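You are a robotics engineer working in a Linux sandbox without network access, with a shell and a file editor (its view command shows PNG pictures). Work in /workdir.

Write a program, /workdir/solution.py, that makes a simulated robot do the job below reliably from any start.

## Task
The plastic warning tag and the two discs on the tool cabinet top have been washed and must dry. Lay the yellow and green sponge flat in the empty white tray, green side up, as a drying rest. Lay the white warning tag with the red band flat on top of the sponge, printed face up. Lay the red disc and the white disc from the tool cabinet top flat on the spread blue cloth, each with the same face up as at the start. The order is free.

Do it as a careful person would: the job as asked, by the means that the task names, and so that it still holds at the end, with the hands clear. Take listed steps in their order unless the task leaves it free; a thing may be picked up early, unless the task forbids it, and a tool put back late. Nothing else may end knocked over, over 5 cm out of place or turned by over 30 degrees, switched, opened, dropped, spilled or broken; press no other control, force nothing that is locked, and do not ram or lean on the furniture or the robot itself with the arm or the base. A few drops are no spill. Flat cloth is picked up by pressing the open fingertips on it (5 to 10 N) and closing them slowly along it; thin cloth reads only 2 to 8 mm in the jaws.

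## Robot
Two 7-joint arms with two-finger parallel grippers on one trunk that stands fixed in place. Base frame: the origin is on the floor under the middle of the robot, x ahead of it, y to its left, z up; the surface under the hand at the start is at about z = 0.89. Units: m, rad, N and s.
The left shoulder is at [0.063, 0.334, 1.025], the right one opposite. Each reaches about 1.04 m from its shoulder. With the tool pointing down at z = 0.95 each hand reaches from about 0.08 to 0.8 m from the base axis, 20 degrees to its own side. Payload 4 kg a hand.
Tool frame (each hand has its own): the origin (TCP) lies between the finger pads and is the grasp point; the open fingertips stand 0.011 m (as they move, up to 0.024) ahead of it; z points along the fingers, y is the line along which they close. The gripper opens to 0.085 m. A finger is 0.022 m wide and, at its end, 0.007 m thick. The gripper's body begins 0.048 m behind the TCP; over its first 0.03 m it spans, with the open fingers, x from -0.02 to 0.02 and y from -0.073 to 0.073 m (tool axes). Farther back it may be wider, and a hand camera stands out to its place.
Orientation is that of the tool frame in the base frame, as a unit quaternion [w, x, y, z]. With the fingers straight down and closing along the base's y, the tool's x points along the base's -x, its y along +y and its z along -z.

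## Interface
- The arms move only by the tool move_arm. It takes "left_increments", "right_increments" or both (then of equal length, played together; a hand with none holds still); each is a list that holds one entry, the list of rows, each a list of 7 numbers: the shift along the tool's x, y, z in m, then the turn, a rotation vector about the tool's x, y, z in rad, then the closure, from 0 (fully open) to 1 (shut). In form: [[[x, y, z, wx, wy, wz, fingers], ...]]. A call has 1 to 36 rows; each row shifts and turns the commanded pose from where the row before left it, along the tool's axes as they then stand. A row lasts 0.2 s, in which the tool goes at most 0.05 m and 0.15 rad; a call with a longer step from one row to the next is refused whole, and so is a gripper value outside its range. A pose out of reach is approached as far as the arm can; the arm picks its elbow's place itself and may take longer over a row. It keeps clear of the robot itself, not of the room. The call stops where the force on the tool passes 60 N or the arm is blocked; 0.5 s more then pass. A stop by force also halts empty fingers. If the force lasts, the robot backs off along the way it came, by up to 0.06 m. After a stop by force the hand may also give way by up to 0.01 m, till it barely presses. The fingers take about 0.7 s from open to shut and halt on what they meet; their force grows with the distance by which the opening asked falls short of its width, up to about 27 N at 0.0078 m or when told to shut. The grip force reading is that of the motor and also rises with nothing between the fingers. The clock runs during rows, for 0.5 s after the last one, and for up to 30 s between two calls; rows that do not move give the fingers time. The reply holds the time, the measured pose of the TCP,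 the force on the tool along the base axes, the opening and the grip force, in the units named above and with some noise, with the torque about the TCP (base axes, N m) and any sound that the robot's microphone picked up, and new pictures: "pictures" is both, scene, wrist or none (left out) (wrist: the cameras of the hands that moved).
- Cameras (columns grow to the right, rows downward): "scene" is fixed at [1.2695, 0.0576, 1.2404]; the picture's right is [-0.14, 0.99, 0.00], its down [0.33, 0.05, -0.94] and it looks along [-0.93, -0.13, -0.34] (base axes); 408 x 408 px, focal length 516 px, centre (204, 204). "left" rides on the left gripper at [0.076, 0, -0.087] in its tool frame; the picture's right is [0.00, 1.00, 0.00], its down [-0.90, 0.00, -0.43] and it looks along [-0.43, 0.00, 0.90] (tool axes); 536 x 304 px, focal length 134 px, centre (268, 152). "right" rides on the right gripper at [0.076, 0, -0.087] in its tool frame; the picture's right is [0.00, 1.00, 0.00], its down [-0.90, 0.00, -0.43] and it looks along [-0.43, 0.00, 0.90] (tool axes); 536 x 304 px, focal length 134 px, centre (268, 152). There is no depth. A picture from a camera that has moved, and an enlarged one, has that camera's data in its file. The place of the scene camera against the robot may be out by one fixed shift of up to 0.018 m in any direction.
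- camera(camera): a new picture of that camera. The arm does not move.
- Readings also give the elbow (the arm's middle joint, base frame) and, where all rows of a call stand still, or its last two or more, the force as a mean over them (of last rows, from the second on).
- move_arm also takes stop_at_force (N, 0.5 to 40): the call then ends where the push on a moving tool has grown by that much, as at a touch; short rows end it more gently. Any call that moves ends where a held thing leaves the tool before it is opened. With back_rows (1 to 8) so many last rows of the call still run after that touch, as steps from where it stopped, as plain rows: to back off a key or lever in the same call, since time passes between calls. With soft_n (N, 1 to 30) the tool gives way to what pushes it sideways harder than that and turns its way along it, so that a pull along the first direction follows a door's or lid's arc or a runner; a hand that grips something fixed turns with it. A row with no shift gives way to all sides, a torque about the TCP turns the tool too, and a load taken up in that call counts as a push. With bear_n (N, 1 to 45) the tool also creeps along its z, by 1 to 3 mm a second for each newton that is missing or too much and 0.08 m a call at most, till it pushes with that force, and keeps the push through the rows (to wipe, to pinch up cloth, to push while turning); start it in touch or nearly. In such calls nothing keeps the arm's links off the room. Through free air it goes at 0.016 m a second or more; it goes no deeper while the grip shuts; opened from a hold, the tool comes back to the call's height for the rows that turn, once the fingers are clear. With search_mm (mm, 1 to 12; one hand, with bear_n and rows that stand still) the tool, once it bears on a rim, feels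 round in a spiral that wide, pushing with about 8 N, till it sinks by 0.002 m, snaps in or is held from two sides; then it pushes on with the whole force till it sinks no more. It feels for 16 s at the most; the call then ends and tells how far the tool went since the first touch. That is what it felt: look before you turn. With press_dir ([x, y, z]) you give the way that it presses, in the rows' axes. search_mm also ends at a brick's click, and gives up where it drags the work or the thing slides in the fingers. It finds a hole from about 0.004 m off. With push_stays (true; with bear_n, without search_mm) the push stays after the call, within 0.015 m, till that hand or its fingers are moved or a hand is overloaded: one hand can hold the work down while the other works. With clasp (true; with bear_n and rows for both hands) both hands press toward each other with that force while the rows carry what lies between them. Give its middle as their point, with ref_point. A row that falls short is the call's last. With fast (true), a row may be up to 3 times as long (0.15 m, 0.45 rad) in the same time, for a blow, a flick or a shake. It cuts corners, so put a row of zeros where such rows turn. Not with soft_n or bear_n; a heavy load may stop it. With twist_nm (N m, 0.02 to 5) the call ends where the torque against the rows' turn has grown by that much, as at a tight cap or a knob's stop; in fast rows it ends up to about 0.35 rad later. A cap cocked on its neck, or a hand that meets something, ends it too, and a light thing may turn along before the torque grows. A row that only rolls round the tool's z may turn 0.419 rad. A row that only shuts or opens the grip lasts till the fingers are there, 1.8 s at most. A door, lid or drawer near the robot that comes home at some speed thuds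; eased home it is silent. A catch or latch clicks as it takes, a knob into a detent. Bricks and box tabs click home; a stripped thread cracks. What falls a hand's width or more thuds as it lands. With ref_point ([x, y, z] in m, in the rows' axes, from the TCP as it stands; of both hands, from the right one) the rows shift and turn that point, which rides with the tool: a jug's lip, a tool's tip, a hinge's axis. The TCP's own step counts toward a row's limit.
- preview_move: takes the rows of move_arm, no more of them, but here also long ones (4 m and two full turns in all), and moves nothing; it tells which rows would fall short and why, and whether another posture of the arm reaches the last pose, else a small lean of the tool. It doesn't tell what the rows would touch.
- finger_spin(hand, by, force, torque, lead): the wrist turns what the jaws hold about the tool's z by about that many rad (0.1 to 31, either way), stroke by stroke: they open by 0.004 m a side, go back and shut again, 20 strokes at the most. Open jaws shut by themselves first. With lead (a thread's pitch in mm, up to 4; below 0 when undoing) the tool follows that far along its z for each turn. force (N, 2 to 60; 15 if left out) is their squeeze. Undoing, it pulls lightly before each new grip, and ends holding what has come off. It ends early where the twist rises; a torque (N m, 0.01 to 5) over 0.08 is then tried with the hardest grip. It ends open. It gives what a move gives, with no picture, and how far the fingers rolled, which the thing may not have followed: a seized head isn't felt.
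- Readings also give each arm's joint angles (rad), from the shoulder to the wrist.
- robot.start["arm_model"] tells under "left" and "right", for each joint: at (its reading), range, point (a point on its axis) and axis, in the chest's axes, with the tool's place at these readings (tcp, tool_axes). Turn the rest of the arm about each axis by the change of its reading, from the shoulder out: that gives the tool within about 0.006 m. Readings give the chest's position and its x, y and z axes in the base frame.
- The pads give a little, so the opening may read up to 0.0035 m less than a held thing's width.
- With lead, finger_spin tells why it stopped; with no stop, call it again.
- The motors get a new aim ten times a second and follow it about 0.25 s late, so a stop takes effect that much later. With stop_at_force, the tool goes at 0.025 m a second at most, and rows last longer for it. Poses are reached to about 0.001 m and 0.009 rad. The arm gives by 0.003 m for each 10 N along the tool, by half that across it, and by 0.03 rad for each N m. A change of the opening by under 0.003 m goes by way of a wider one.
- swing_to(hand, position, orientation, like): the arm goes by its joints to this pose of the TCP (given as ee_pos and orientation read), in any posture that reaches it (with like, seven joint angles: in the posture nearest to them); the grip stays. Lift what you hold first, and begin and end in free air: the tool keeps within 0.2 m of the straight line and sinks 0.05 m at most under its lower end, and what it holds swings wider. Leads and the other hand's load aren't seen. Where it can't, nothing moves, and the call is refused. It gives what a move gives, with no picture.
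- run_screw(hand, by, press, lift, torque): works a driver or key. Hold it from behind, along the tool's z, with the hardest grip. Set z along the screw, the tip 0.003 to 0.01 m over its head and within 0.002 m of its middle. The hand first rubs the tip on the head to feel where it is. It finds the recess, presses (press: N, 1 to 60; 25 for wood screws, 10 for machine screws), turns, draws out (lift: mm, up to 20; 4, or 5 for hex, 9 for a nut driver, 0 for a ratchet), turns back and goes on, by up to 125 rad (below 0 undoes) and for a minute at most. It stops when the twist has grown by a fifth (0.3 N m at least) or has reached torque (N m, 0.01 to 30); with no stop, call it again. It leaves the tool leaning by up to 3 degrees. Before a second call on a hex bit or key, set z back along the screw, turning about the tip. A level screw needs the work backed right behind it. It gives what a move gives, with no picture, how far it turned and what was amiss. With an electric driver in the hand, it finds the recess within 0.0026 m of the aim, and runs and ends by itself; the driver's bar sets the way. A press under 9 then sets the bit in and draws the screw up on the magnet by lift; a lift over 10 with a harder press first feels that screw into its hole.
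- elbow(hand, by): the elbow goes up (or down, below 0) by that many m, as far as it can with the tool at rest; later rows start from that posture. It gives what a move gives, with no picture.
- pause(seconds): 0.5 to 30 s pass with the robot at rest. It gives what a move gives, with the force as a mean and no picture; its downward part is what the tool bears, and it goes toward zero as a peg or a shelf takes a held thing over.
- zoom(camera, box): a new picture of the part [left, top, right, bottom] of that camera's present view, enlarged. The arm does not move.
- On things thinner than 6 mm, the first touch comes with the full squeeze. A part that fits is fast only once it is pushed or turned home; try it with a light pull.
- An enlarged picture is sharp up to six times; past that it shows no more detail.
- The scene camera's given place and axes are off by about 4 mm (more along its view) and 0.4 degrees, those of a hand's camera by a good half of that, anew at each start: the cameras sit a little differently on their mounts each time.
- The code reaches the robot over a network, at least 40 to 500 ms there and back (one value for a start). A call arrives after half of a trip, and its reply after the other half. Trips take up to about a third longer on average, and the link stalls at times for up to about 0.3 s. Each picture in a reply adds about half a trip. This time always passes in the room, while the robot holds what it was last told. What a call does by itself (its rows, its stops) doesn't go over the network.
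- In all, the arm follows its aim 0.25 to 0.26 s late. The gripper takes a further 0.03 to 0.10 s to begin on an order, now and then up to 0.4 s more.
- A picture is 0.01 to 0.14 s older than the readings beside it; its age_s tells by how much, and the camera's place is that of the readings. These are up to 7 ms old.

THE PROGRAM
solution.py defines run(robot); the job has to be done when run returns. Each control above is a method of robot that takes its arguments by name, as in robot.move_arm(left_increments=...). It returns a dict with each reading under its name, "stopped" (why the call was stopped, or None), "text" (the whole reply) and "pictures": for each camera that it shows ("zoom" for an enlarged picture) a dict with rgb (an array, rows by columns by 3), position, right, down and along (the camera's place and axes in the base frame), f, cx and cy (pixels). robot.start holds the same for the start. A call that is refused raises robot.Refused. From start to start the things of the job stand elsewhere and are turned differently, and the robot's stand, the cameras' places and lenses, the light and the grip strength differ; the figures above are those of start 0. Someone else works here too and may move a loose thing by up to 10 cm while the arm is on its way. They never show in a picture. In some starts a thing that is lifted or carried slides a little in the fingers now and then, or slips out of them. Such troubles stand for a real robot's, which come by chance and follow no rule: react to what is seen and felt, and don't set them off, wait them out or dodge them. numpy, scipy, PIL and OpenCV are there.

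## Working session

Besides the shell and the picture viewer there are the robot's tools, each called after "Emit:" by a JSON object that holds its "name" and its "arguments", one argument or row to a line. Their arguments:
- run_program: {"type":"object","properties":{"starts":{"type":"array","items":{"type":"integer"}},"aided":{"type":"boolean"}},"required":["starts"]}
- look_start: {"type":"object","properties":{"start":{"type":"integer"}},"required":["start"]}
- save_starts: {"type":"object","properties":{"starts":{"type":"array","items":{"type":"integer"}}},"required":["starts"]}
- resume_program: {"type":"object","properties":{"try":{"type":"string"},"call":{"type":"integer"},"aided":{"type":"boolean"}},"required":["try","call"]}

Start 0 reads:
t: 0.0
left_ee_pos: [0.3382, 0.1647, 1.1926]
left_orientation: [0.0, 0.0, 1.0, 0.0]
left_force: [0.4, -0.6, 0.0]
left_torque: [-0.02, 0.01, -0.04]
left_opening: 0.0853
left_gripper_force: 0.1
left_joint angles: [0.628, 0.031, 0.101, 1.358, -0.003, 1.752, 2.615]
left_elbow: [0.0728, 0.3291, 1.4413]
right_ee_pos: [0.3554, -0.1235, 1.1697]
right_orientation: [0.0, 0.0, 1.0, 0.0]
right_force: [-0.7, 0.8, -1.0]
right_torque: [-0.05, 0.02, 0.01]
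right_opening: 0.0852
right_gripper_force: 0.0
right_joint angles: [0.597, 0.115, -0.01, 1.339, 0.002, 1.688, 2.532]
right_elbow: [0.1047, -0.3081, 1.445]
chest position: [-0.0002, 0.0002, 1.0248]
chest axes: [[1.0, 0.0, 0.0], [0.0, 1.0, 0.0], [0.0, 0.0, 1.0]]
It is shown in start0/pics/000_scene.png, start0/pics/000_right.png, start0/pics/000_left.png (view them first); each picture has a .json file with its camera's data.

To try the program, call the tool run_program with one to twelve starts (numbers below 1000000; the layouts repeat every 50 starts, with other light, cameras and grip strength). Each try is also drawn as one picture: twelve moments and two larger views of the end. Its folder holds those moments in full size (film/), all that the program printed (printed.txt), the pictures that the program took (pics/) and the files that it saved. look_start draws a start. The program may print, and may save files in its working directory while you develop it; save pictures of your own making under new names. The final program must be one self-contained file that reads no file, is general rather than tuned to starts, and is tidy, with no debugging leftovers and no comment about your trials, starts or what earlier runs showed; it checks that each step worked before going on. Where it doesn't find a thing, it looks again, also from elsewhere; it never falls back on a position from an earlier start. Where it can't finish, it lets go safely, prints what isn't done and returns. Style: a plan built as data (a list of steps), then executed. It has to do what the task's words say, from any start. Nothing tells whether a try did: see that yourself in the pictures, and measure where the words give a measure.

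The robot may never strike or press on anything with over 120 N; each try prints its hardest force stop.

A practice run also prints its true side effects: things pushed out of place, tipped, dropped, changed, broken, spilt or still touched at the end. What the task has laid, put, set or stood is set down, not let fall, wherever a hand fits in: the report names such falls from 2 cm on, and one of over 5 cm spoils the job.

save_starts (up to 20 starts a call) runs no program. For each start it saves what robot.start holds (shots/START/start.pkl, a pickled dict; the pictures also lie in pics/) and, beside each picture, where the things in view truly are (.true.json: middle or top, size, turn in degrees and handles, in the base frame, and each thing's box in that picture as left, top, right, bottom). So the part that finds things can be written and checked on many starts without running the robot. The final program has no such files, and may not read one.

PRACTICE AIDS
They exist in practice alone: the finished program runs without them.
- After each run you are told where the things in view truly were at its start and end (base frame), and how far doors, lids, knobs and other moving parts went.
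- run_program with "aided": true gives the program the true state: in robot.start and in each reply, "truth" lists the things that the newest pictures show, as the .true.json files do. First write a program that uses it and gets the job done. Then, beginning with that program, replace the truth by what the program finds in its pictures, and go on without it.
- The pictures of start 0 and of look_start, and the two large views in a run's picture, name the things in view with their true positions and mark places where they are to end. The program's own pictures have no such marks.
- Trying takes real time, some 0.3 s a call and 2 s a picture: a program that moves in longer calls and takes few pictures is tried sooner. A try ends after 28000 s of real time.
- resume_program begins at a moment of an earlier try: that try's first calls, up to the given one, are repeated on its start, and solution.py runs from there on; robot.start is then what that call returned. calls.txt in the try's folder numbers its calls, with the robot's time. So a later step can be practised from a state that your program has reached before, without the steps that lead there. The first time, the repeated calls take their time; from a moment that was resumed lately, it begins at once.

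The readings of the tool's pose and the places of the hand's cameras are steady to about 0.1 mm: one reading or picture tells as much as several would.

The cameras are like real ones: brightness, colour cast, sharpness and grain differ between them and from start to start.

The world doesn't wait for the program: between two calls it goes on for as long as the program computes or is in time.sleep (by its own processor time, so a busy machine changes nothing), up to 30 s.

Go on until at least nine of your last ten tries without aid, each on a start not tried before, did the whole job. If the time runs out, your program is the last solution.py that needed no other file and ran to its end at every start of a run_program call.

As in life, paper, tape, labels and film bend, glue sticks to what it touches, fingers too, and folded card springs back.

```bash
cd /workdir; ls -laR . | head -50; cat start0/pics/*.json; nproc; free -g; python3 -c "import numpy, scipy, cv2, PIL; print(numpy.__version__, scipy.__version__, cv2.__version__, PIL.__version__)"; python3 --version
```

```text
.:
total 16
drwxr-xr-x  4 agent agent 4096 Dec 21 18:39 .
drwxr-xr-x 22 root  root  4096 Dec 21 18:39 ..
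drwxr-xr-x  2 agent agent 4096 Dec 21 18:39 pics
drwxr-xr-x  3 agent agent 4096 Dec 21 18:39 start0

./pics:
total 8
drwxr-xr-x 2 agent agent 4096 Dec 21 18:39 .
drwxr-xr-x 4 agent agent 4096 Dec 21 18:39 ..

./start0:
total 12
drwxr-xr-x 3 agent agent 4096 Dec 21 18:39 .
drwxr-xr-x 4 agent agent 4096 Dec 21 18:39 ..
drwxr-xr-x 2 agent agent 4096 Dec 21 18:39 pics

./start0/pics:
total 652
drwxr-xr-x 2 agent agent   4096 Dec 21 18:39 .
drwxr-xr-x 3 agent agent   4096 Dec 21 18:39 ..
-rw-r--r-- 1 agent agent    193 Jan  1  1970 000_left.json
-rw-r--r-- 1 agent agent 216104 Jan  1  1970 000_left.png
-rw-r--r-- 1 agent agent    196 Jan  1  1970 000_right.json
-rw-r--r-- 1 agent agent 205223 Jan  1  1970 000_right.png
-rw-r--r-- 1 agent agent    198 Jan  1  1970 000_scene.json
-rw-r--r-- 1 agent agent 221111 Jan  1  1970 000_scene.png
{"position": [0.2625, 0.1648, 1.2795], "right": [0.0008, 1.0, 0.0019], "down": [0.9033, -0.0016, 0.429], "along": [0.429, 0.0014, -0.9033], "f": 133.8, "cx": 268.0, "cy": 152.0, "age_s": 0.027}{"position": [0.2796, -0.1232, 1.2569], "right": [0.0004, 1.0, 0.0019], "down": [0.9037, -0.0012, 0.4283], "along": [0.4283, 0.0015, -0.9037], "f": 133.8, "cx": 268.0, "cy": 152.0, "age_s": 0.027}{"position": [1.2695, 0.0576, 1.2404], "right": [-0.1361, 0.9907, 0.0], "down": [0.3341, 0.0459, -0.9414], "along": [-0.9327, -0.1281, -0.3373], "f": 515.5, "cx": 204.0, "cy": 204.0, "age_s": 0.032}2
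               total        used        free      shared  buff/cache   available
Mem:               3           0           3           0           0           3
Swap:              0           0           0
2.3.5 1.16.1 4.12.0 12.3.0
Python 3.13.15
```

View /workdir/start0/pics/000_scene.png

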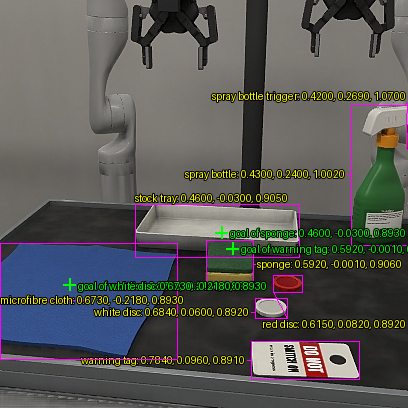

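View /workdir/start0/pics/000_left.png

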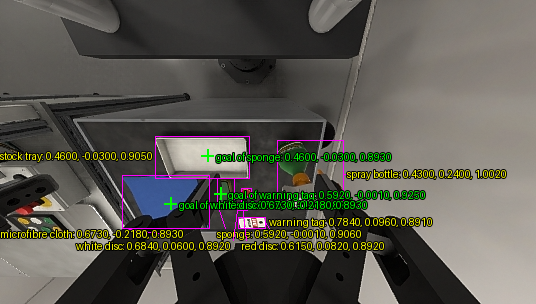

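View /workdir/start0/pics/000_right.png

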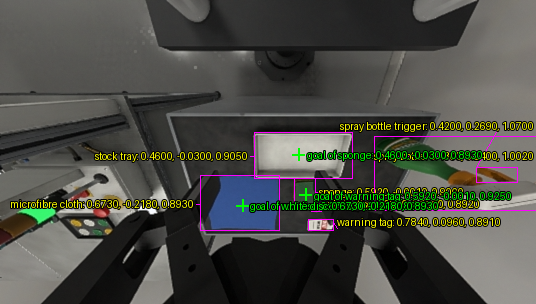

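Emit:
{"name": "save_starts", "arguments": {
  "starts": [0,1,2,3,4,5,6,7,8,9,10,11,12,13,14,15,16,17,18,19]
}}

```text
shots/0: start.pkl, pics/000_scene.true.json, pics/000_right.true.json, pics/000_left.true.json
shots/1: start.pkl, pics/000_scene.true.json, pics/000_right.true.json, pics/000_left.true.json
shots/2: start.pkl, pics/000_scene.true.json, pics/000_right.true.json, pics/000_left.true.json
shots/3: start.pkl, pics/000_scene.true.json, pics/000_right.true.json, pics/000_left.true.json
shots/4: start.pkl, pics/000_scene.true.json, pics/000_right.true.json, pics/000_left.true.json
shots/5: start.pkl, pics/000_scene.true.json, pics/000_right.true.json, pics/000_left.true.json
shots/6: start.pkl, pics/000_scene.true.json, pics/000_right.true.json, pics/000_left.true.json
shots/7: start.pkl, pics/000_scene.true.json, pics/000_right.true.json, pics/000_left.true.json
shots/8: start.pkl, pics/000_scene.true.json, pics/000_right.true.json, pics/000_left.true.json
shots/9: start.pkl, pics/000_scene.true.json, pics/000_right.true.json, pics/000_left.true.json
shots/10: start.pkl, pics/000_scene.true.json, pics/000_right.true.json, pics/000_left.true.json
shots/11: start.pkl, pics/000_scene.true.json, pics/000_right.true.json, pics/000_left.true.json
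shots/12: start.pkl, pics/000_scene.true.json, pics/000_right.true.json, pics/000_left.true.json
shots/13: start.pkl, pics/000_scene.true.json, pics/000_right.true.json, pics/000_left.true.json
shots/14: start.pkl, pics/000_scene.true.json, pics/000_right.true.json, pics/000_left.true.json
shots/15: start.pkl, pics/000_scene.true.json, pics/000_right.true.json, pics/000_left.true.json
shots/16: start.pkl, pics/000_scene.true.json, pics/000_right.true.json, pics/000_left.true.json
shots/17: start.pkl, pics/000_scene.true.json, pics/000_right.true.json, pics/000_left.true.json
shots/18: start.pkl, pics/000_scene.true.json, pics/000_right.true.json, pics/000_left.true.json
shots/19: start.pkl, pics/000_scene.true.json, pics/000_right.true.json, pics/000_left.true.json
```

```bash
cd /workdir; ls -R shots | head -40; cat shots/0/pics/*scene.true.json
```

```text
shots:
0
1
10
11
12
13
14
15
16
17
18
19
2
3
4
5
6
7
8
9

shots/0:
pics
start.pkl

shots/0/pics:
000_left.json
000_left.png
000_left.true.json
000_right.json
000_right.png
000_right.true.json
000_scene.json
000_scene.png
000_scene.true.json

shots/1:
pics
start.pkl
{"time_s": 0.0, "things": [{"name": "sponge", "centre": [0.592, -0.001, 0.906], "corners": [[0.545, 0.026, 0.907], [0.549, -0.034, 0.893], [0.639, -0.028, 0.893], [0.635, 0.032, 0.893]], "top_z": 0.922, "box": [206, 240, 253, 289]}, {"name": "white stock tray", "top": [0.46, -0.03, 0.893], "size": [0.244, 0.124], "yaw": 90.0}, {"name": "warning tag", "centre": [0.784, 0.096, 0.891], "size": [0.06, 0.11, 0.002], "yaw": 5.0, "tilt": 0, "foot_top_z": [0.89, 0.891], "box": [251, 341, 359, 379]}, {"name": "red disc", "centre": [0.615, 0.082, 0.892], "size": [0.04, 0.04, 0.005], "yaw": -161.0, "tilt": 0, "foot_top_z": [0.89, 0.895], "box": [273, 275, 302, 292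]}, {"name": "microfibre cloth", "centre": [0.673, -0.218, 0.893], "corners": [[0.548, -0.088, 0.893], [0.544, -0.347, 0.894], [0.807, -0.355, 0.893], [0.811, -0.095, 0.893]], "top_z": 0.895, "box": [0, 243, 177, 359]}, {"name": "white disc", "centre": [0.684, 0.06, 0.892], "size": [0.04, 0.04, 0.005], "yaw": 55.0, "tilt": 0, "foot_top_z": [0.89, 0.895], "box": [255, 298, 287, 318]}, {"name": "spray bottle trigger", "centre": [0.42, 0.269, 1.07], "handles": [[0.417, 0.275, 1.065]], "moves": "turns", "axis": [-0.94, -0.34, 0.0], "pivot": [0.421, 0.265, 1.093], "now": -0.0, "shut_open": [0.0, 20.0], "box": [406, 124, 408, 149]}, {"name": "spray bottle", "centre": [0.43, 0.24, 1.002], "size": [0.099, 0.052, 0.225], "yaw": -70.0, "tilt": 0, "foot_top_z": [0.89, 1.115], "box": [351, 105, 408, 245]}, {"name": "stock tray", "centre": [0.46, -0.03, 0.905], "size": [0.26, 0.14, 0.03], "yaw": 90.0, "tilt": 0, "foot_top_z": [0.89, 0.92], "box": [135, 204, 299, 257]}]}
```

Emit:
{"name": "save_starts", "arguments": {
  "starts": [20,21,22,23,24,25,26,27,28,29,30,31,32,33,34,35,36,37,38,39]
}}

```text
shots/20: start.pkl, pics/000_scene.true.json, pics/000_right.true.json, pics/000_left.true.json
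shots/21: start.pkl, pics/000_scene.true.json, pics/000_right.true.json, pics/000_left.true.json
shots/22: start.pkl, pics/000_scene.true.json, pics/000_right.true.json, pics/000_left.true.json
shots/23: start.pkl, pics/000_scene.true.json, pics/000_right.true.json, pics/000_left.true.json
shots/24: start.pkl, pics/000_scene.true.json, pics/000_right.true.json, pics/000_left.true.json
shots/25: start.pkl, pics/000_scene.true.json, pics/000_right.true.json, pics/000_left.true.json
shots/26: start.pkl, pics/000_scene.true.json, pics/000_right.true.json, pics/000_left.true.json
shots/27: start.pkl, pics/000_scene.true.json, pics/000_right.true.json, pics/000_left.true.json
shots/28: start.pkl, pics/000_scene.true.json, pics/000_right.true.json, pics/000_left.true.json
shots/29: start.pkl, pics/000_scene.true.json, pics/000_right.true.json, pics/000_left.true.json
shots/30: start.pkl, pics/000_scene.true.json, pics/000_right.true.json, pics/000_left.true.json
shots/31: start.pkl, pics/000_scene.true.json, pics/000_right.true.json, pics/000_left.true.json
shots/32: start.pkl, pics/000_scene.true.json, pics/000_right.true.json, pics/000_left.true.json
shots/33: start.pkl, pics/000_scene.true.json, pics/000_right.true.json, pics/000_left.true.json
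shots/34: start.pkl, pics/000_scene.true.json, pics/000_right.true.json, pics/000_left.true.json
shots/35: start.pkl, pics/000_scene.true.json, pics/000_right.true.json, pics/000_left.true.json
shots/36: start.pkl, pics/000_scene.true.json, pics/000_right.true.json, pics/000_left.true.json
shots/37: start.pkl, pics/000_scene.true.json, pics/000_right.true.json, pics/000_left.true.json
shots/38: start.pkl, pics/000_scene.true.json, pics/000_right.true.json, pics/000_left.true.json
shots/39: start.pkl, pics/000_scene.true.json, pics/000_right.true.json, pics/000_left.true.json
```

```bash
cd /workdir; python3 -c "
import pickle, numpy as np
d=pickle.load(open('shots/0/start.pkl','rb'))
def show(x,ind=0):
    if isinstance(x,dict):
        for k,v in x.items():
            if isinstance(v,dict): print(' '*ind+str(k)+':'); show(v,ind+2)
            elif isinstance(v,np.ndarray) and v.size>20: print(' '*ind+str(k),v.shape,v.dtype)
            else: print(' '*ind+str(k),repr(v))
show(d)
"
python3 -c "
import cv2, numpy as np
ims=[cv2.imread(f'/workdir/shots/{i}/pics/000_scene.png') for i in range(20)]
print([i.shape for i in ims])
ims=[cv2.resize(i,(408,408)) for i in ims]
g=np.vstack([np.hstack(ims[r*4:r*4+4]) for r in range(3)])
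cv2.imwrite('/workdir/pics/m0.png',g)
g=np.vstack([np.hstack(ims[12+r*4:12+r*4+4]) for r in range(2)])
cv2.imwrite('/workdir/pics/m1.png',g)
"
```

```text
stopped None
text 't: 0.0\nleft_ee_pos: [0.3382, 0.1647, 1.1926]\nleft_orientation: [0.0, 0.0, 1.0, 0.0]\nleft_force: [0.4, -0.6, 0.0]\nleft_torque: [-0.02, 0.01, -0.04]\nleft_opening: 0.0853\nleft_gripper_force: 0.1\nleft_joint angles: [0.628, 0.031, 0.101, 1.358, -0.003, 1.752, 2.615]\nleft_elbow: [0.0728, 0.3291, 1.4413]\nright_ee_pos: [0.3554, -0.1235, 1.1697]\nright_orientation: [0.0, 0.0, 1.0, 0.0]\nright_force: [-0.7, 0.8, -1.0]\nright_torque: [-0.05, 0.02, 0.01]\nright_opening: 0.0852\nright_gripper_force: 0.0\nright_joint angles: [0.597, 0.115, -0.01, 1.339, 0.002, 1.688, 2.532]\nright_elbow: [0.1047, -0.3081, 1.445]\nchest position: [-0.0002, 0.0002, 1.0248]\nchest axes: [[1.0, 0.0, 0.0], [0.0, 1.0, 0.0], [0.0, 0.0, 1.0]]'
t 0.0
left_ee_pos [0.3382, 0.1647, 1.1926]
left_orientation [0.0, 0.0, 1.0, 0.0]
left_force [0.4, -0.6, 0.0]
left_torque [-0.02, 0.01, -0.04]
left_opening 0.0853
left_gripper_force 0.1
left_joint angles [0.628, 0.031, 0.101, 1.358, -0.003, 1.752, 2.615]
left_elbow [0.0728, 0.3291, 1.4413]
right_ee_pos [0.3554, -0.1235, 1.1697]
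right_orientation [0.0, 0.0, 1.0, 0.0]
right_force [-0.7, 0.8, -1.0]
right_torque [-0.05, 0.02, 0.01]
right_opening 0.0852
right_gripper_force 0.0
right_joint angles [0.597, 0.115, -0.01, 1.339, 0.002, 1.688, 2.532]
right_elbow [0.1047, -0.3081, 1.445]
chest position [-0.0002, 0.0002, 1.0248]
chest axes [[1.0, 0.0, 0.0], [0.0, 1.0, 0.0], [0.0, 0.0, 1.0]]
pictures:
  scene:
    position array([1.2695, 0.0576, 1.2404])
    right array([-0.1361,  0.9907,  0.    ])
    down array([ 0.3341,  0.0459, -0.9414])
    along array([-0.9327, -0.1281, -0.3373])
    f 515.5
    cx 204.0
    cy 204.0
    age_s 0.032
    rgb (408, 408, 3) uint8
  right:
    position array([ 0.2796, -0.1232,  1.2569])
    right array([4.0e-04, 1.0e+00, 1.9e-03])
    down array([ 0.9037, -0.0012,  0.4283])
    along array([ 0.4283,  0.0015, -0.9037])
    f 133.8
    cx 268.0
    cy 152.0
    age_s 0.027
    rgb (304, 536, 3) uint8
  left:
    position array([0.2625, 0.1648, 1.2795])
    right array([8.0e-04, 1.0e+00, 1.9e-03])
    down array([ 0.9033, -0.0016,  0.429 ])
    along array([ 0.429 ,  0.0014, -0.9033])
    f 133.8
    cx 268.0
    cy 152.0
    age_s 0.027
    rgb (304, 536, 3) uint8
arm_model:
  left:
    at [0.62902, 0.03107, 0.10158, 1.35822, -0.00279, 1.75196, 2.61398]
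    range [[-3.05433, 3.05433], [-2.19911, 2.19911], [-3.05433, 3.05433], [0.03491, 2.53073], [-3.05433, 3.05433], [-2.04204, 2.04204], [-3.05433, 3.05433]]
    point [[0.06, 0.33, -0.1284], [0.0632, 0.3343, 0.0], [0.0722, 0.3356, 0.2103], [0.0743, 0.3263, 0.4205], [0.2482, 0.2175, 0.4582], [0.3381, 0.1648, 0.4773], [0.3381, 0.1647, 0.3098]]
    axis [[0.0, 0.0, -1.0], [0.5883, 0.8086, 0.0], [0.0252, -0.0183, 0.9995], [0.5034, 0.864, 0.0032], [0.8495, -0.4956, 0.1806], [0.5039, 0.8638, 0.0004], [0.0007, 0.0001, -1.0]]
    slides [False, False, False, False, False, False, False]
    tcp [0.3382, 0.1647, 0.1678]
    tool_axes [[-1.0, 0.0005, -0.0007], [0.0005, 1.0, 0.0001], [0.0007, 0.0001, -1.0]]
  right:
    at [0.59725, 0.11554, -0.01117, 1.33884, 0.00105, 1.68704, 2.53335]
    range [[-3.05433, 3.05433], [-2.19911, 2.19911], [-3.05433, 3.05433], [0.03491, 2.53073], [-3.05433, 3.05433], [-2.04204, 2.04204], [-3.05433, 3.05433]]
    point [[0.06, -0.33, -0.1284], [0.063, -0.3344, 0.0], [0.0867, -0.3261, 0.209], [0.1031, -0.3072, 0.418], [0.2693, -0.1837, 0.4422], [0.3555, -0.1234, 0.4545], [0.3554, -0.1232, 0.287]]
    axis [[0.0, 0.0, 1.0], [-0.5624, 0.8269, 0.0], [-0.0953, -0.0648, -0.9933], [-0.5716, 0.8206, 0.0013], [-0.8151, -0.5676, -0.1162], [-0.5715, 0.8206, 0.0003], [0.0, -0.0003, 1.0]]
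    slides [False, False, False, False, False, False, False]
    tcp [0.3554, -0.1232, 0.145]
    tool_axes [[-1.0, 0.0, 0.0], [0.0, 1.0, 0.0003], [0.0, 0.0003, -1.0]]
[(408, 408, 3), (408, 408, 3), (408, 408, 3), (408, 408, 3), (408, 408, 3), (408, 408, 3), (408, 408, 3), (408, 408, 3), (408, 408, 3), (408, 408, 3), (408, 408, 3), (408, 408, 3), (408, 408, 3), (408, 408, 3), (408, 408, 3), (408, 408, 3), (408, 408, 3), (408, 408, 3), (408, 408, 3), (408, 408, 3)]
```

View /workdir/pics/m0.png

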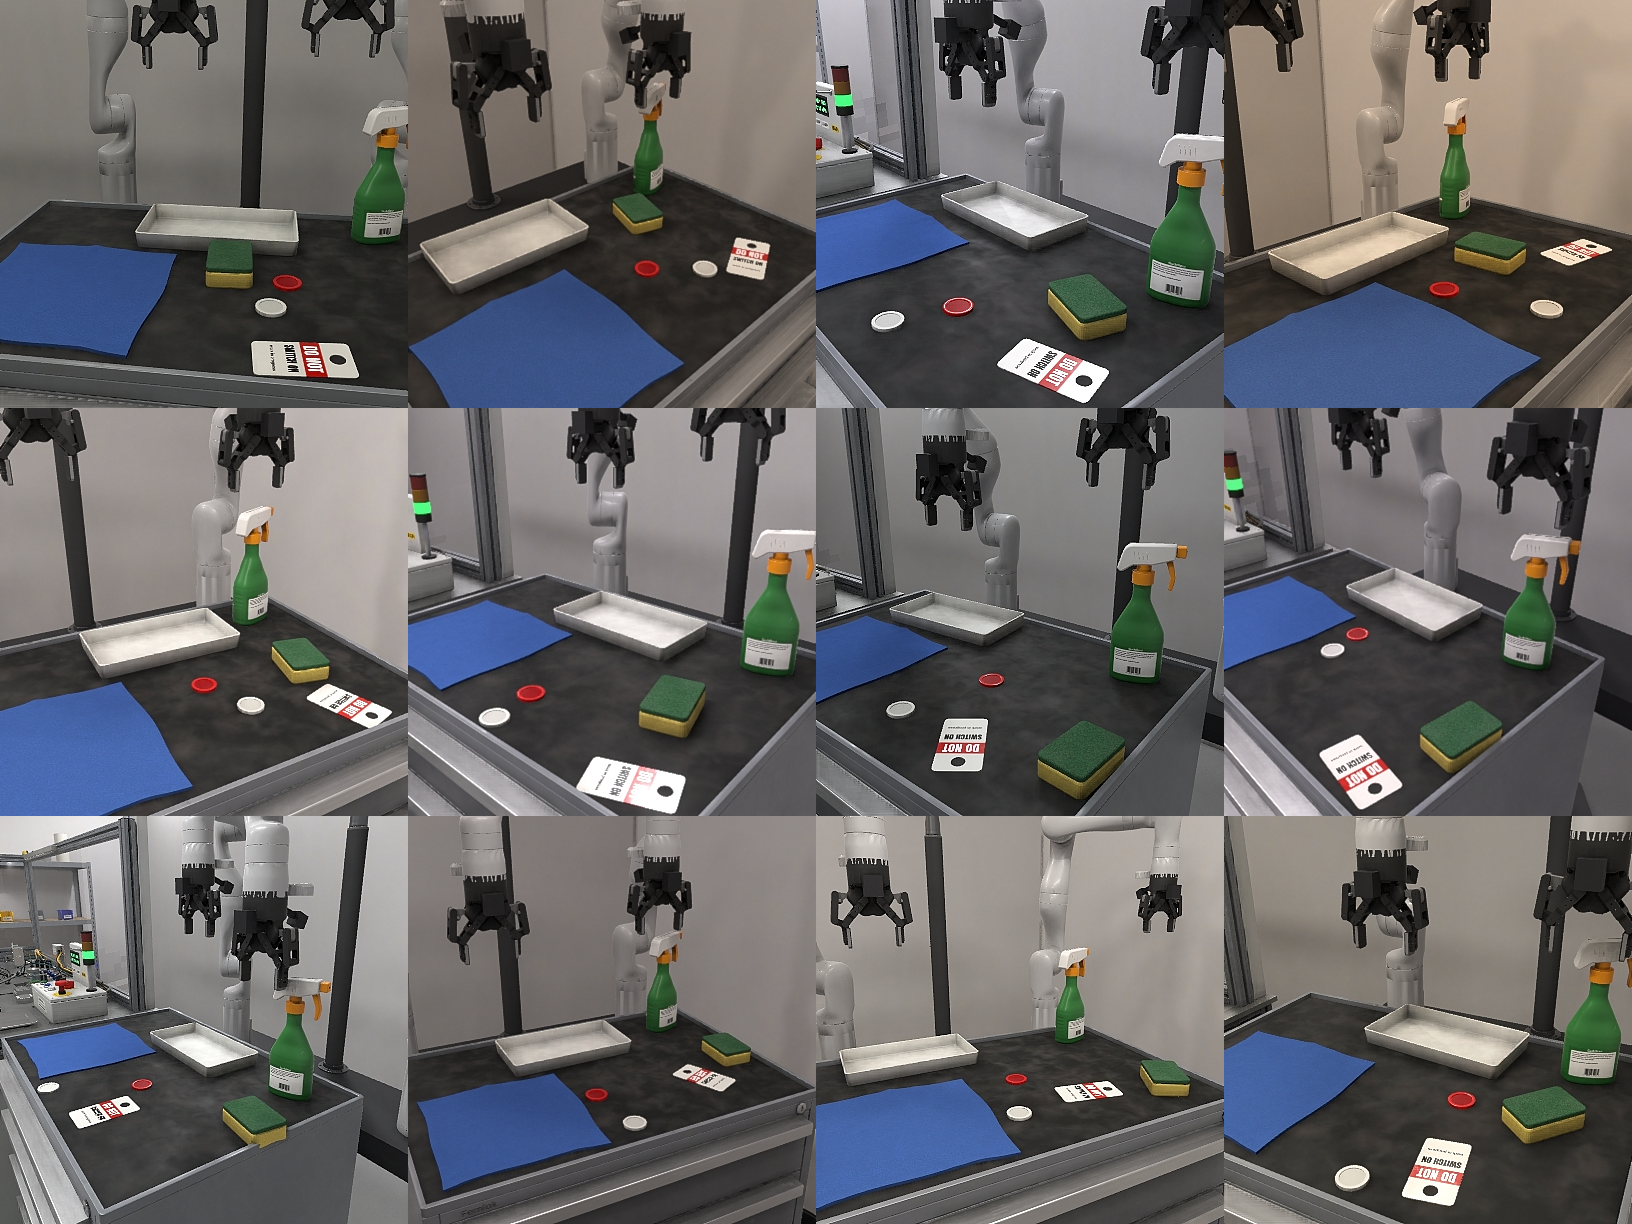

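```bash
cd /workdir; python3 -c "
import pickle, json, numpy as np
for i in range(40):
    d=pickle.load(open(f'shots/{i}/start.pkl','rb'))
    T={}
    for c in ['scene','left','right']:
        for t in json.load(open(f'shots/{i}/pics/000_{c}.true.json'))['things']: T[t['name']]=t
    s=f'{i:2d} '
    for n in ['sponge','stock tray','warning tag','red disc','white disc','microfibre cloth','spray bottle']:
        t=T.get(n)
        if t is None: s+=n+' -- '; continue
        y=t.get('yaw')
        if y is None:
            c=np.array(t['corners']); e=c[2]-c[1]; y=np.degrees(np.arctan2(e[1],e[0]))
        s+=f\"{n[:3]} {t['centre'][0]:.2f},{t['centre'][1]:+.2f},{t['centre'][2]:.3f}\"+(f' {y:+4.0f}' if 'disc' not in n else '')+' | '
    print(s, [n for n in T if n not in ['sponge','stock tray','warning tag','red disc','white disc','microfibre cloth','spray bottle','white stock tray','spray bottle trigger']])
"

```

```text
 0 spo 0.59,-0.00,0.906   +4 | sto 0.46,-0.03,0.905  +90 | war 0.78,+0.10,0.891   +5 | red 0.61,+0.08,0.892 | whi 0.68,+0.06,0.892 | mic 0.67,-0.22,0.893   -2 | spr 0.43,+0.24,1.002  -70 |  []
 1 spo 0.46,+0.07,0.906  +72 | sto 0.38,-0.17,0.905  +86 | war 0.68,+0.12,0.891  +26 | red 0.59,-0.03,0.892 | whi 0.65,+0.04,0.892 | mic 0.62,-0.27,0.893   -2 | spr 0.38,+0.19,1.002  -70 |  ['top tool cabinet drawer']
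 2 spo 0.51,+0.23,0.906  +73 | sto 0.38,-0.07,0.905  -90 | war 0.61,+0.28,0.891  +16 | red 0.62,+0.11,0.892 | whi 0.71,+0.08,0.892 | mic 0.62,-0.17,0.893   -2 | spr 0.38,+0.29,1.002  -70 |  ['top tool cabinet drawer']
 3 spo 0.57,+0.08,0.906   +6 | sto 0.41,-0.03,0.905  +90 | war 0.65,+0.21,0.891  -13 | red 0.58,-0.04,0.892 | whi 0.71,+0.01,0.892 | mic 0.62,-0.22,0.893   -2 | spr 0.38,+0.24,1.002  -70 |  []
 4 spo 0.59,+0.19,0.906  +77 | sto 0.41,+0.02,0.905  +88 | war 0.72,+0.19,0.891  -74 | red 0.57,+0.03,0.892 | whi 0.65,+0.06,0.892 | mic 0.62,-0.22,0.893   -2 | spr 0.38,+0.24,1.002  -70 |  []
 5 spo 0.59,+0.24,0.906  +16 | sto 0.41,+0.02,0.905  +90 | war 0.73,+0.29,0.891  +22 | red 0.68,+0.06,0.892 | whi 0.75,+0.07,0.892 | mic 0.62,-0.17,0.893   -2 | spr 0.38,+0.29,1.002  -70 |  []
 6 spo 0.64,+0.28,0.906  +86 | sto 0.40,-0.17,0.905  -85 | war 0.69,+0.14,0.891  -52 | red 0.54,+0.06,0.892 | whi 0.69,+0.01,0.892 | mic 0.62,-0.22,0.893   -2 | spr 0.38,+0.24,1.002  -70 |  ['top tool cabinet drawer']
 7 spo 0.61,+0.24,0.906  +85 | sto 0.39,-0.09,0.905  -89 | war 0.73,+0.18,0.891   -8 | red 0.54,-0.08,0.892 | whi 0.60,-0.07,0.892 | mic 0.62,-0.27,0.893   -2 | spr 0.38,+0.19,1.002  -70 |  []
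 8 spo 0.52,+0.28,0.907  +83 | sto 0.41,-0.03,0.905  +90 | war 0.70,+0.10,0.891  +90 | red 0.60,+0.04,0.892 | whi 0.76,-0.05,0.892 | mic 0.62,-0.22,0.893   -2 | spr 0.38,+0.24,1.002  -70 |  []
 9 spo 0.58,+0.27,0.906  +86 | sto 0.41,-0.03,0.905  +90 | war 0.64,+0.17,0.891 +114 | red 0.61,-0.05,0.892 | whi 0.72,-0.03,0.892 | mic 0.62,-0.22,0.893   -2 | spr 0.38,+0.24,1.002  -70 |  ['top tool cabinet drawer']
10 spo 0.73,+0.19,0.906  +61 | sto 0.42,-0.21,0.905  +91 | war 0.69,+0.05,0.891  -11 | red 0.59,-0.04,0.892 | whi 0.71,-0.10,0.892 | mic 0.67,-0.27,0.893   -2 | spr 0.43,+0.19,1.002  -70 |  []
11 spo 0.54,+0.15,0.906  +50 | sto 0.38,-0.06,0.905  -95 | war 0.68,+0.07,0.891  -78 | red 0.54,+0.03,0.892 | whi 0.74,-0.01,0.892 | mic 0.62,-0.27,0.893   -2 | spr 0.38,+0.19,1.002  -70 |  ['top tool cabinet drawer']
12 spo 0.55,+0.17,0.906  +86 | sto 0.40,-0.01,0.905  +93 | war 0.66,+0.05,0.891 -115 | red 0.53,-0.01,0.892 | whi 0.69,-0.03,0.892 | mic 0.62,-0.27,0.893   -2 | spr 0.38,+0.19,1.002  -70 |  ['top tool cabinet drawer']
13 spo 0.60,+0.26,0.906  +19 | sto 0.41,-0.03,0.905  +90 | war 0.71,-0.03,0.891  +95 | red 0.58,+0.02,0.892 | whi 0.72,+0.08,0.892 | mic 0.62,-0.22,0.893   -2 | spr 0.38,+0.24,1.002  -70 |  []
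14 spo 0.76,+0.06,0.906   +5 | sto 0.46,-0.03,0.905  +90 | war 0.73,+0.20,0.891 -165 | red 0.63,+0.02,0.892 | whi 0.70,-0.03,0.892 | mic 0.67,-0.22,0.893   -2 | spr 0.43,+0.24,1.002  -70 |  []
15 spo 0.62,+0.26,0.906  +55 | sto 0.41,-0.03,0.905  +90 | war 0.61,+0.09,0.891 -108 | red 0.59,-0.04,0.892 | whi 0.70,-0.04,0.892 | mic 0.62,-0.22,0.893   -2 | spr 0.38,+0.24,1.002  -70 |  ['top tool cabinet drawer']
16 spo 0.50,+0.18,0.906  +19 | sto 0.37,-0.08,0.905  -87 | war 0.70,+0.03,0.891  -86 | red 0.53,-0.06,0.892 | whi 0.71,-0.06,0.892 | mic 0.62,-0.27,0.893   -2 | spr 0.38,+0.19,1.002  -70 |  ['top tool cabinet drawer']
17 spo 0.53,+0.14,0.906   +4 | sto 0.38,-0.04,0.905  +95 | war 0.65,+0.14,0.891  -81 | red 0.56,-0.00,0.892 | whi 0.72,+0.07,0.892 | mic 0.62,-0.27,0.893   -2 | spr 0.38,+0.19,1.002  -70 |  []
18 spo 0.73,+0.21,0.906  +85 | sto 0.41,-0.03,0.905  +90 | war 0.68,+0.11,0.891  +19 | red 0.56,-0.05,0.892 | whi 0.70,-0.04,0.892 | mic 0.62,-0.22,0.893   -2 | spr 0.38,+0.24,1.002  -70 |  []
19 spo 0.56,+0.07,0.906  +66 | sto 0.41,-0.08,0.905  +90 | war 0.70,+0.19,0.891  -21 | red 0.59,-0.02,0.892 | whi 0.72,-0.00,0.892 | mic 0.62,-0.27,0.893   -2 | spr 0.38,+0.19,1.002  -70 |  []
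20 spo 0.54,+0.24,0.906  +30 | sto 0.41,-0.03,0.905  +90 | war 0.68,+0.22,0.891 -155 | red 0.56,+0.14,0.892 | whi 0.70,+0.03,0.892 | mic 0.62,-0.22,0.893   -2 | spr 0.38,+0.24,1.002  -70 |  ['top tool cabinet drawer']
21 spo 0.56,+0.32,0.906  +71 | sto 0.41,+0.02,0.905  +90 | war 0.66,+0.22,0.891  -14 | red 0.61,+0.02,0.892 | whi 0.70,+0.07,0.892 | mic 0.62,-0.17,0.893   -2 | spr 0.38,+0.29,1.002  -70 |  ['top tool cabinet drawer']
22 spo 0.71,+0.27,0.906   +8 | sto 0.41,+0.02,0.905  +90 | war 0.55,+0.29,0.891 -143 | red 0.56,+0.13,0.892 | whi 0.73,+0.13,0.892 | mic 0.62,-0.17,0.893   -2 | spr 0.38,+0.29,1.002  -70 |  ['top tool cabinet drawer']
23 spo 0.56,+0.22,0.906  +67 | sto 0.44,-0.10,0.905 +101 | war 0.74,+0.09,0.891  -57 | red 0.59,-0.03,0.892 | whi 0.64,+0.10,0.892 | mic 0.67,-0.27,0.893   -2 | spr 0.43,+0.19,1.002  -70 |  []
24 spo 0.55,+0.24,0.906  +41 | sto 0.46,-0.03,0.905  +90 | war 0.70,+0.12,0.891 +141 | red 0.59,-0.03,0.892 | whi 0.75,-0.02,0.892 | mic 0.67,-0.22,0.893   -2 | spr 0.43,+0.24,1.002  -70 |  []
25 spo 0.53,+0.31,0.906  +64 | sto 0.40,+0.05,0.905  -89 | war 0.67,+0.04,0.891  +78 | red 0.54,+0.12,0.892 | whi 0.70,+0.13,0.892 | mic 0.62,-0.17,0.893   -2 | spr 0.38,+0.29,1.002  -70 |  ['top tool cabinet drawer']
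26 spo 0.67,+0.19,0.906   +0 | sto 0.39,-0.08,0.905  +83 | war 0.58,+0.06,0.891  +15 | red 0.67,+0.07,0.892 | whi 0.69,-0.04,0.892 | mic 0.62,-0.27,0.893   -2 | spr 0.38,+0.19,1.002  -70 |  []
27 spo 0.57,+0.27,0.906  +18 | sto 0.41,-0.03,0.905  +90 | war 0.71,+0.15,0.891 -109 | red 0.59,+0.02,0.892 | whi 0.72,-0.03,0.892 | mic 0.62,-0.22,0.893   -2 | spr 0.38,+0.24,1.002  -70 |  ['top tool cabinet drawer']
28 spo 0.53,+0.14,0.906  +49 | sto 0.39,-0.19,0.905 -101 | war 0.69,+0.17,0.891 +118 | red 0.54,-0.04,0.892 | whi 0.66,-0.02,0.892 | mic 0.62,-0.27,0.893   -2 | spr 0.38,+0.19,1.002  -70 |  ['top tool cabinet drawer']
29 spo 0.78,+0.20,0.906  +68 | sto 0.46,-0.08,0.905  +90 | war 0.76,+0.08,0.891  +86 | red 0.61,-0.08,0.892 | whi 0.77,-0.01,0.892 | mic 0.67,-0.27,0.893   -2 | spr 0.43,+0.19,1.002  -70 |  []
30 spo 0.61,+0.26,0.906   +5 | sto 0.41,-0.03,0.905  +90 | war 0.71,+0.14,0.891 +130 | red 0.56,-0.03,0.892 | whi 0.69,+0.04,0.892 | mic 0.62,-0.22,0.893   -2 | spr 0.38,+0.24,1.002  -70 |  ['top tool cabinet drawer']
31 spo 0.71,+0.17,0.906  +12 | sto 0.41,-0.08,0.905  +90 | war 0.54,+0.13,0.891 -175 | red 0.54,+0.03,0.892 | whi 0.73,-0.04,0.892 | mic 0.62,-0.27,0.893   -2 | spr 0.38,+0.19,1.002  -70 |  []
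32 spo 0.63,-0.19,0.906 +179 | stock tray -- war 0.51,-0.21,0.891  -28 | red 0.59,-0.06,0.892 | whi 0.45,+0.02,0.892 | mic 0.58,+0.22,0.893 +178 | spray bottle --  []
33 spo 0.53,+0.10,0.906  +11 | sto 0.40,-0.13,0.905  -93 | war 0.69,+0.12,0.891  +41 | red 0.57,+0.02,0.892 | whi 0.72,-0.10,0.892 | mic 0.62,-0.27,0.893   -2 | spr 0.38,+0.19,1.002  -70 |  ['top tool cabinet drawer']
34 spo 0.55,+0.23,0.906  +81 | sto 0.41,-0.03,0.905  +90 | war 0.57,+0.10,0.891  -33 | red 0.54,-0.03,0.892 | whi 0.65,+0.08,0.892 | mic 0.62,-0.22,0.893   -2 | spr 0.38,+0.24,1.002  -70 |  []
35 spo 0.55,+0.21,0.906   +1 | sto 0.41,-0.03,0.905  +90 | war 0.70,+0.18,0.891 +168 | red 0.60,-0.03,0.892 | whi 0.70,+0.00,0.892 | mic 0.62,-0.22,0.893   -2 | spr 0.38,+0.24,1.002  -70 |  ['top tool cabinet drawer']
36 spo 0.50,+0.20,0.906  +53 | sto 0.41,-0.08,0.905  +90 | war 0.67,+0.15,0.891  -50 | red 0.55,+0.01,0.892 | whi 0.72,-0.07,0.892 | mic 0.62,-0.27,0.893   -2 | spr 0.38,+0.19,1.002  -70 |  []
37 spo 0.57,+0.13,0.906  +50 | sto 0.46,-0.16,0.905  +91 | war 0.73,-0.10,0.891  +91 | red 0.60,+0.01,0.892 | whi 0.69,+0.01,0.892 | mic 0.67,-0.27,0.893   -2 | spr 0.43,+0.19,1.002  -70 |  []
38 spo 0.51,+0.21,0.906  +15 | sto 0.41,-0.03,0.905  +90 | war 0.64,+0.23,0.891 +177 | red 0.60,-0.02,0.892 | whi 0.69,+0.11,0.892 | mic 0.62,-0.22,0.893   -2 | spr 0.38,+0.24,1.002  -70 |  ['top tool cabinet drawer']
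39 spo 0.50,+0.28,0.906  +40 | sto 0.41,+0.02,0.905  +90 | war 0.70,+0.21,0.891 -152 | red 0.53,+0.03,0.892 | whi 0.61,+0.13,0.892 | mic 0.62,-0.17,0.893   -2 | spr 0.38,+0.29,1.002  -70 |  []
```

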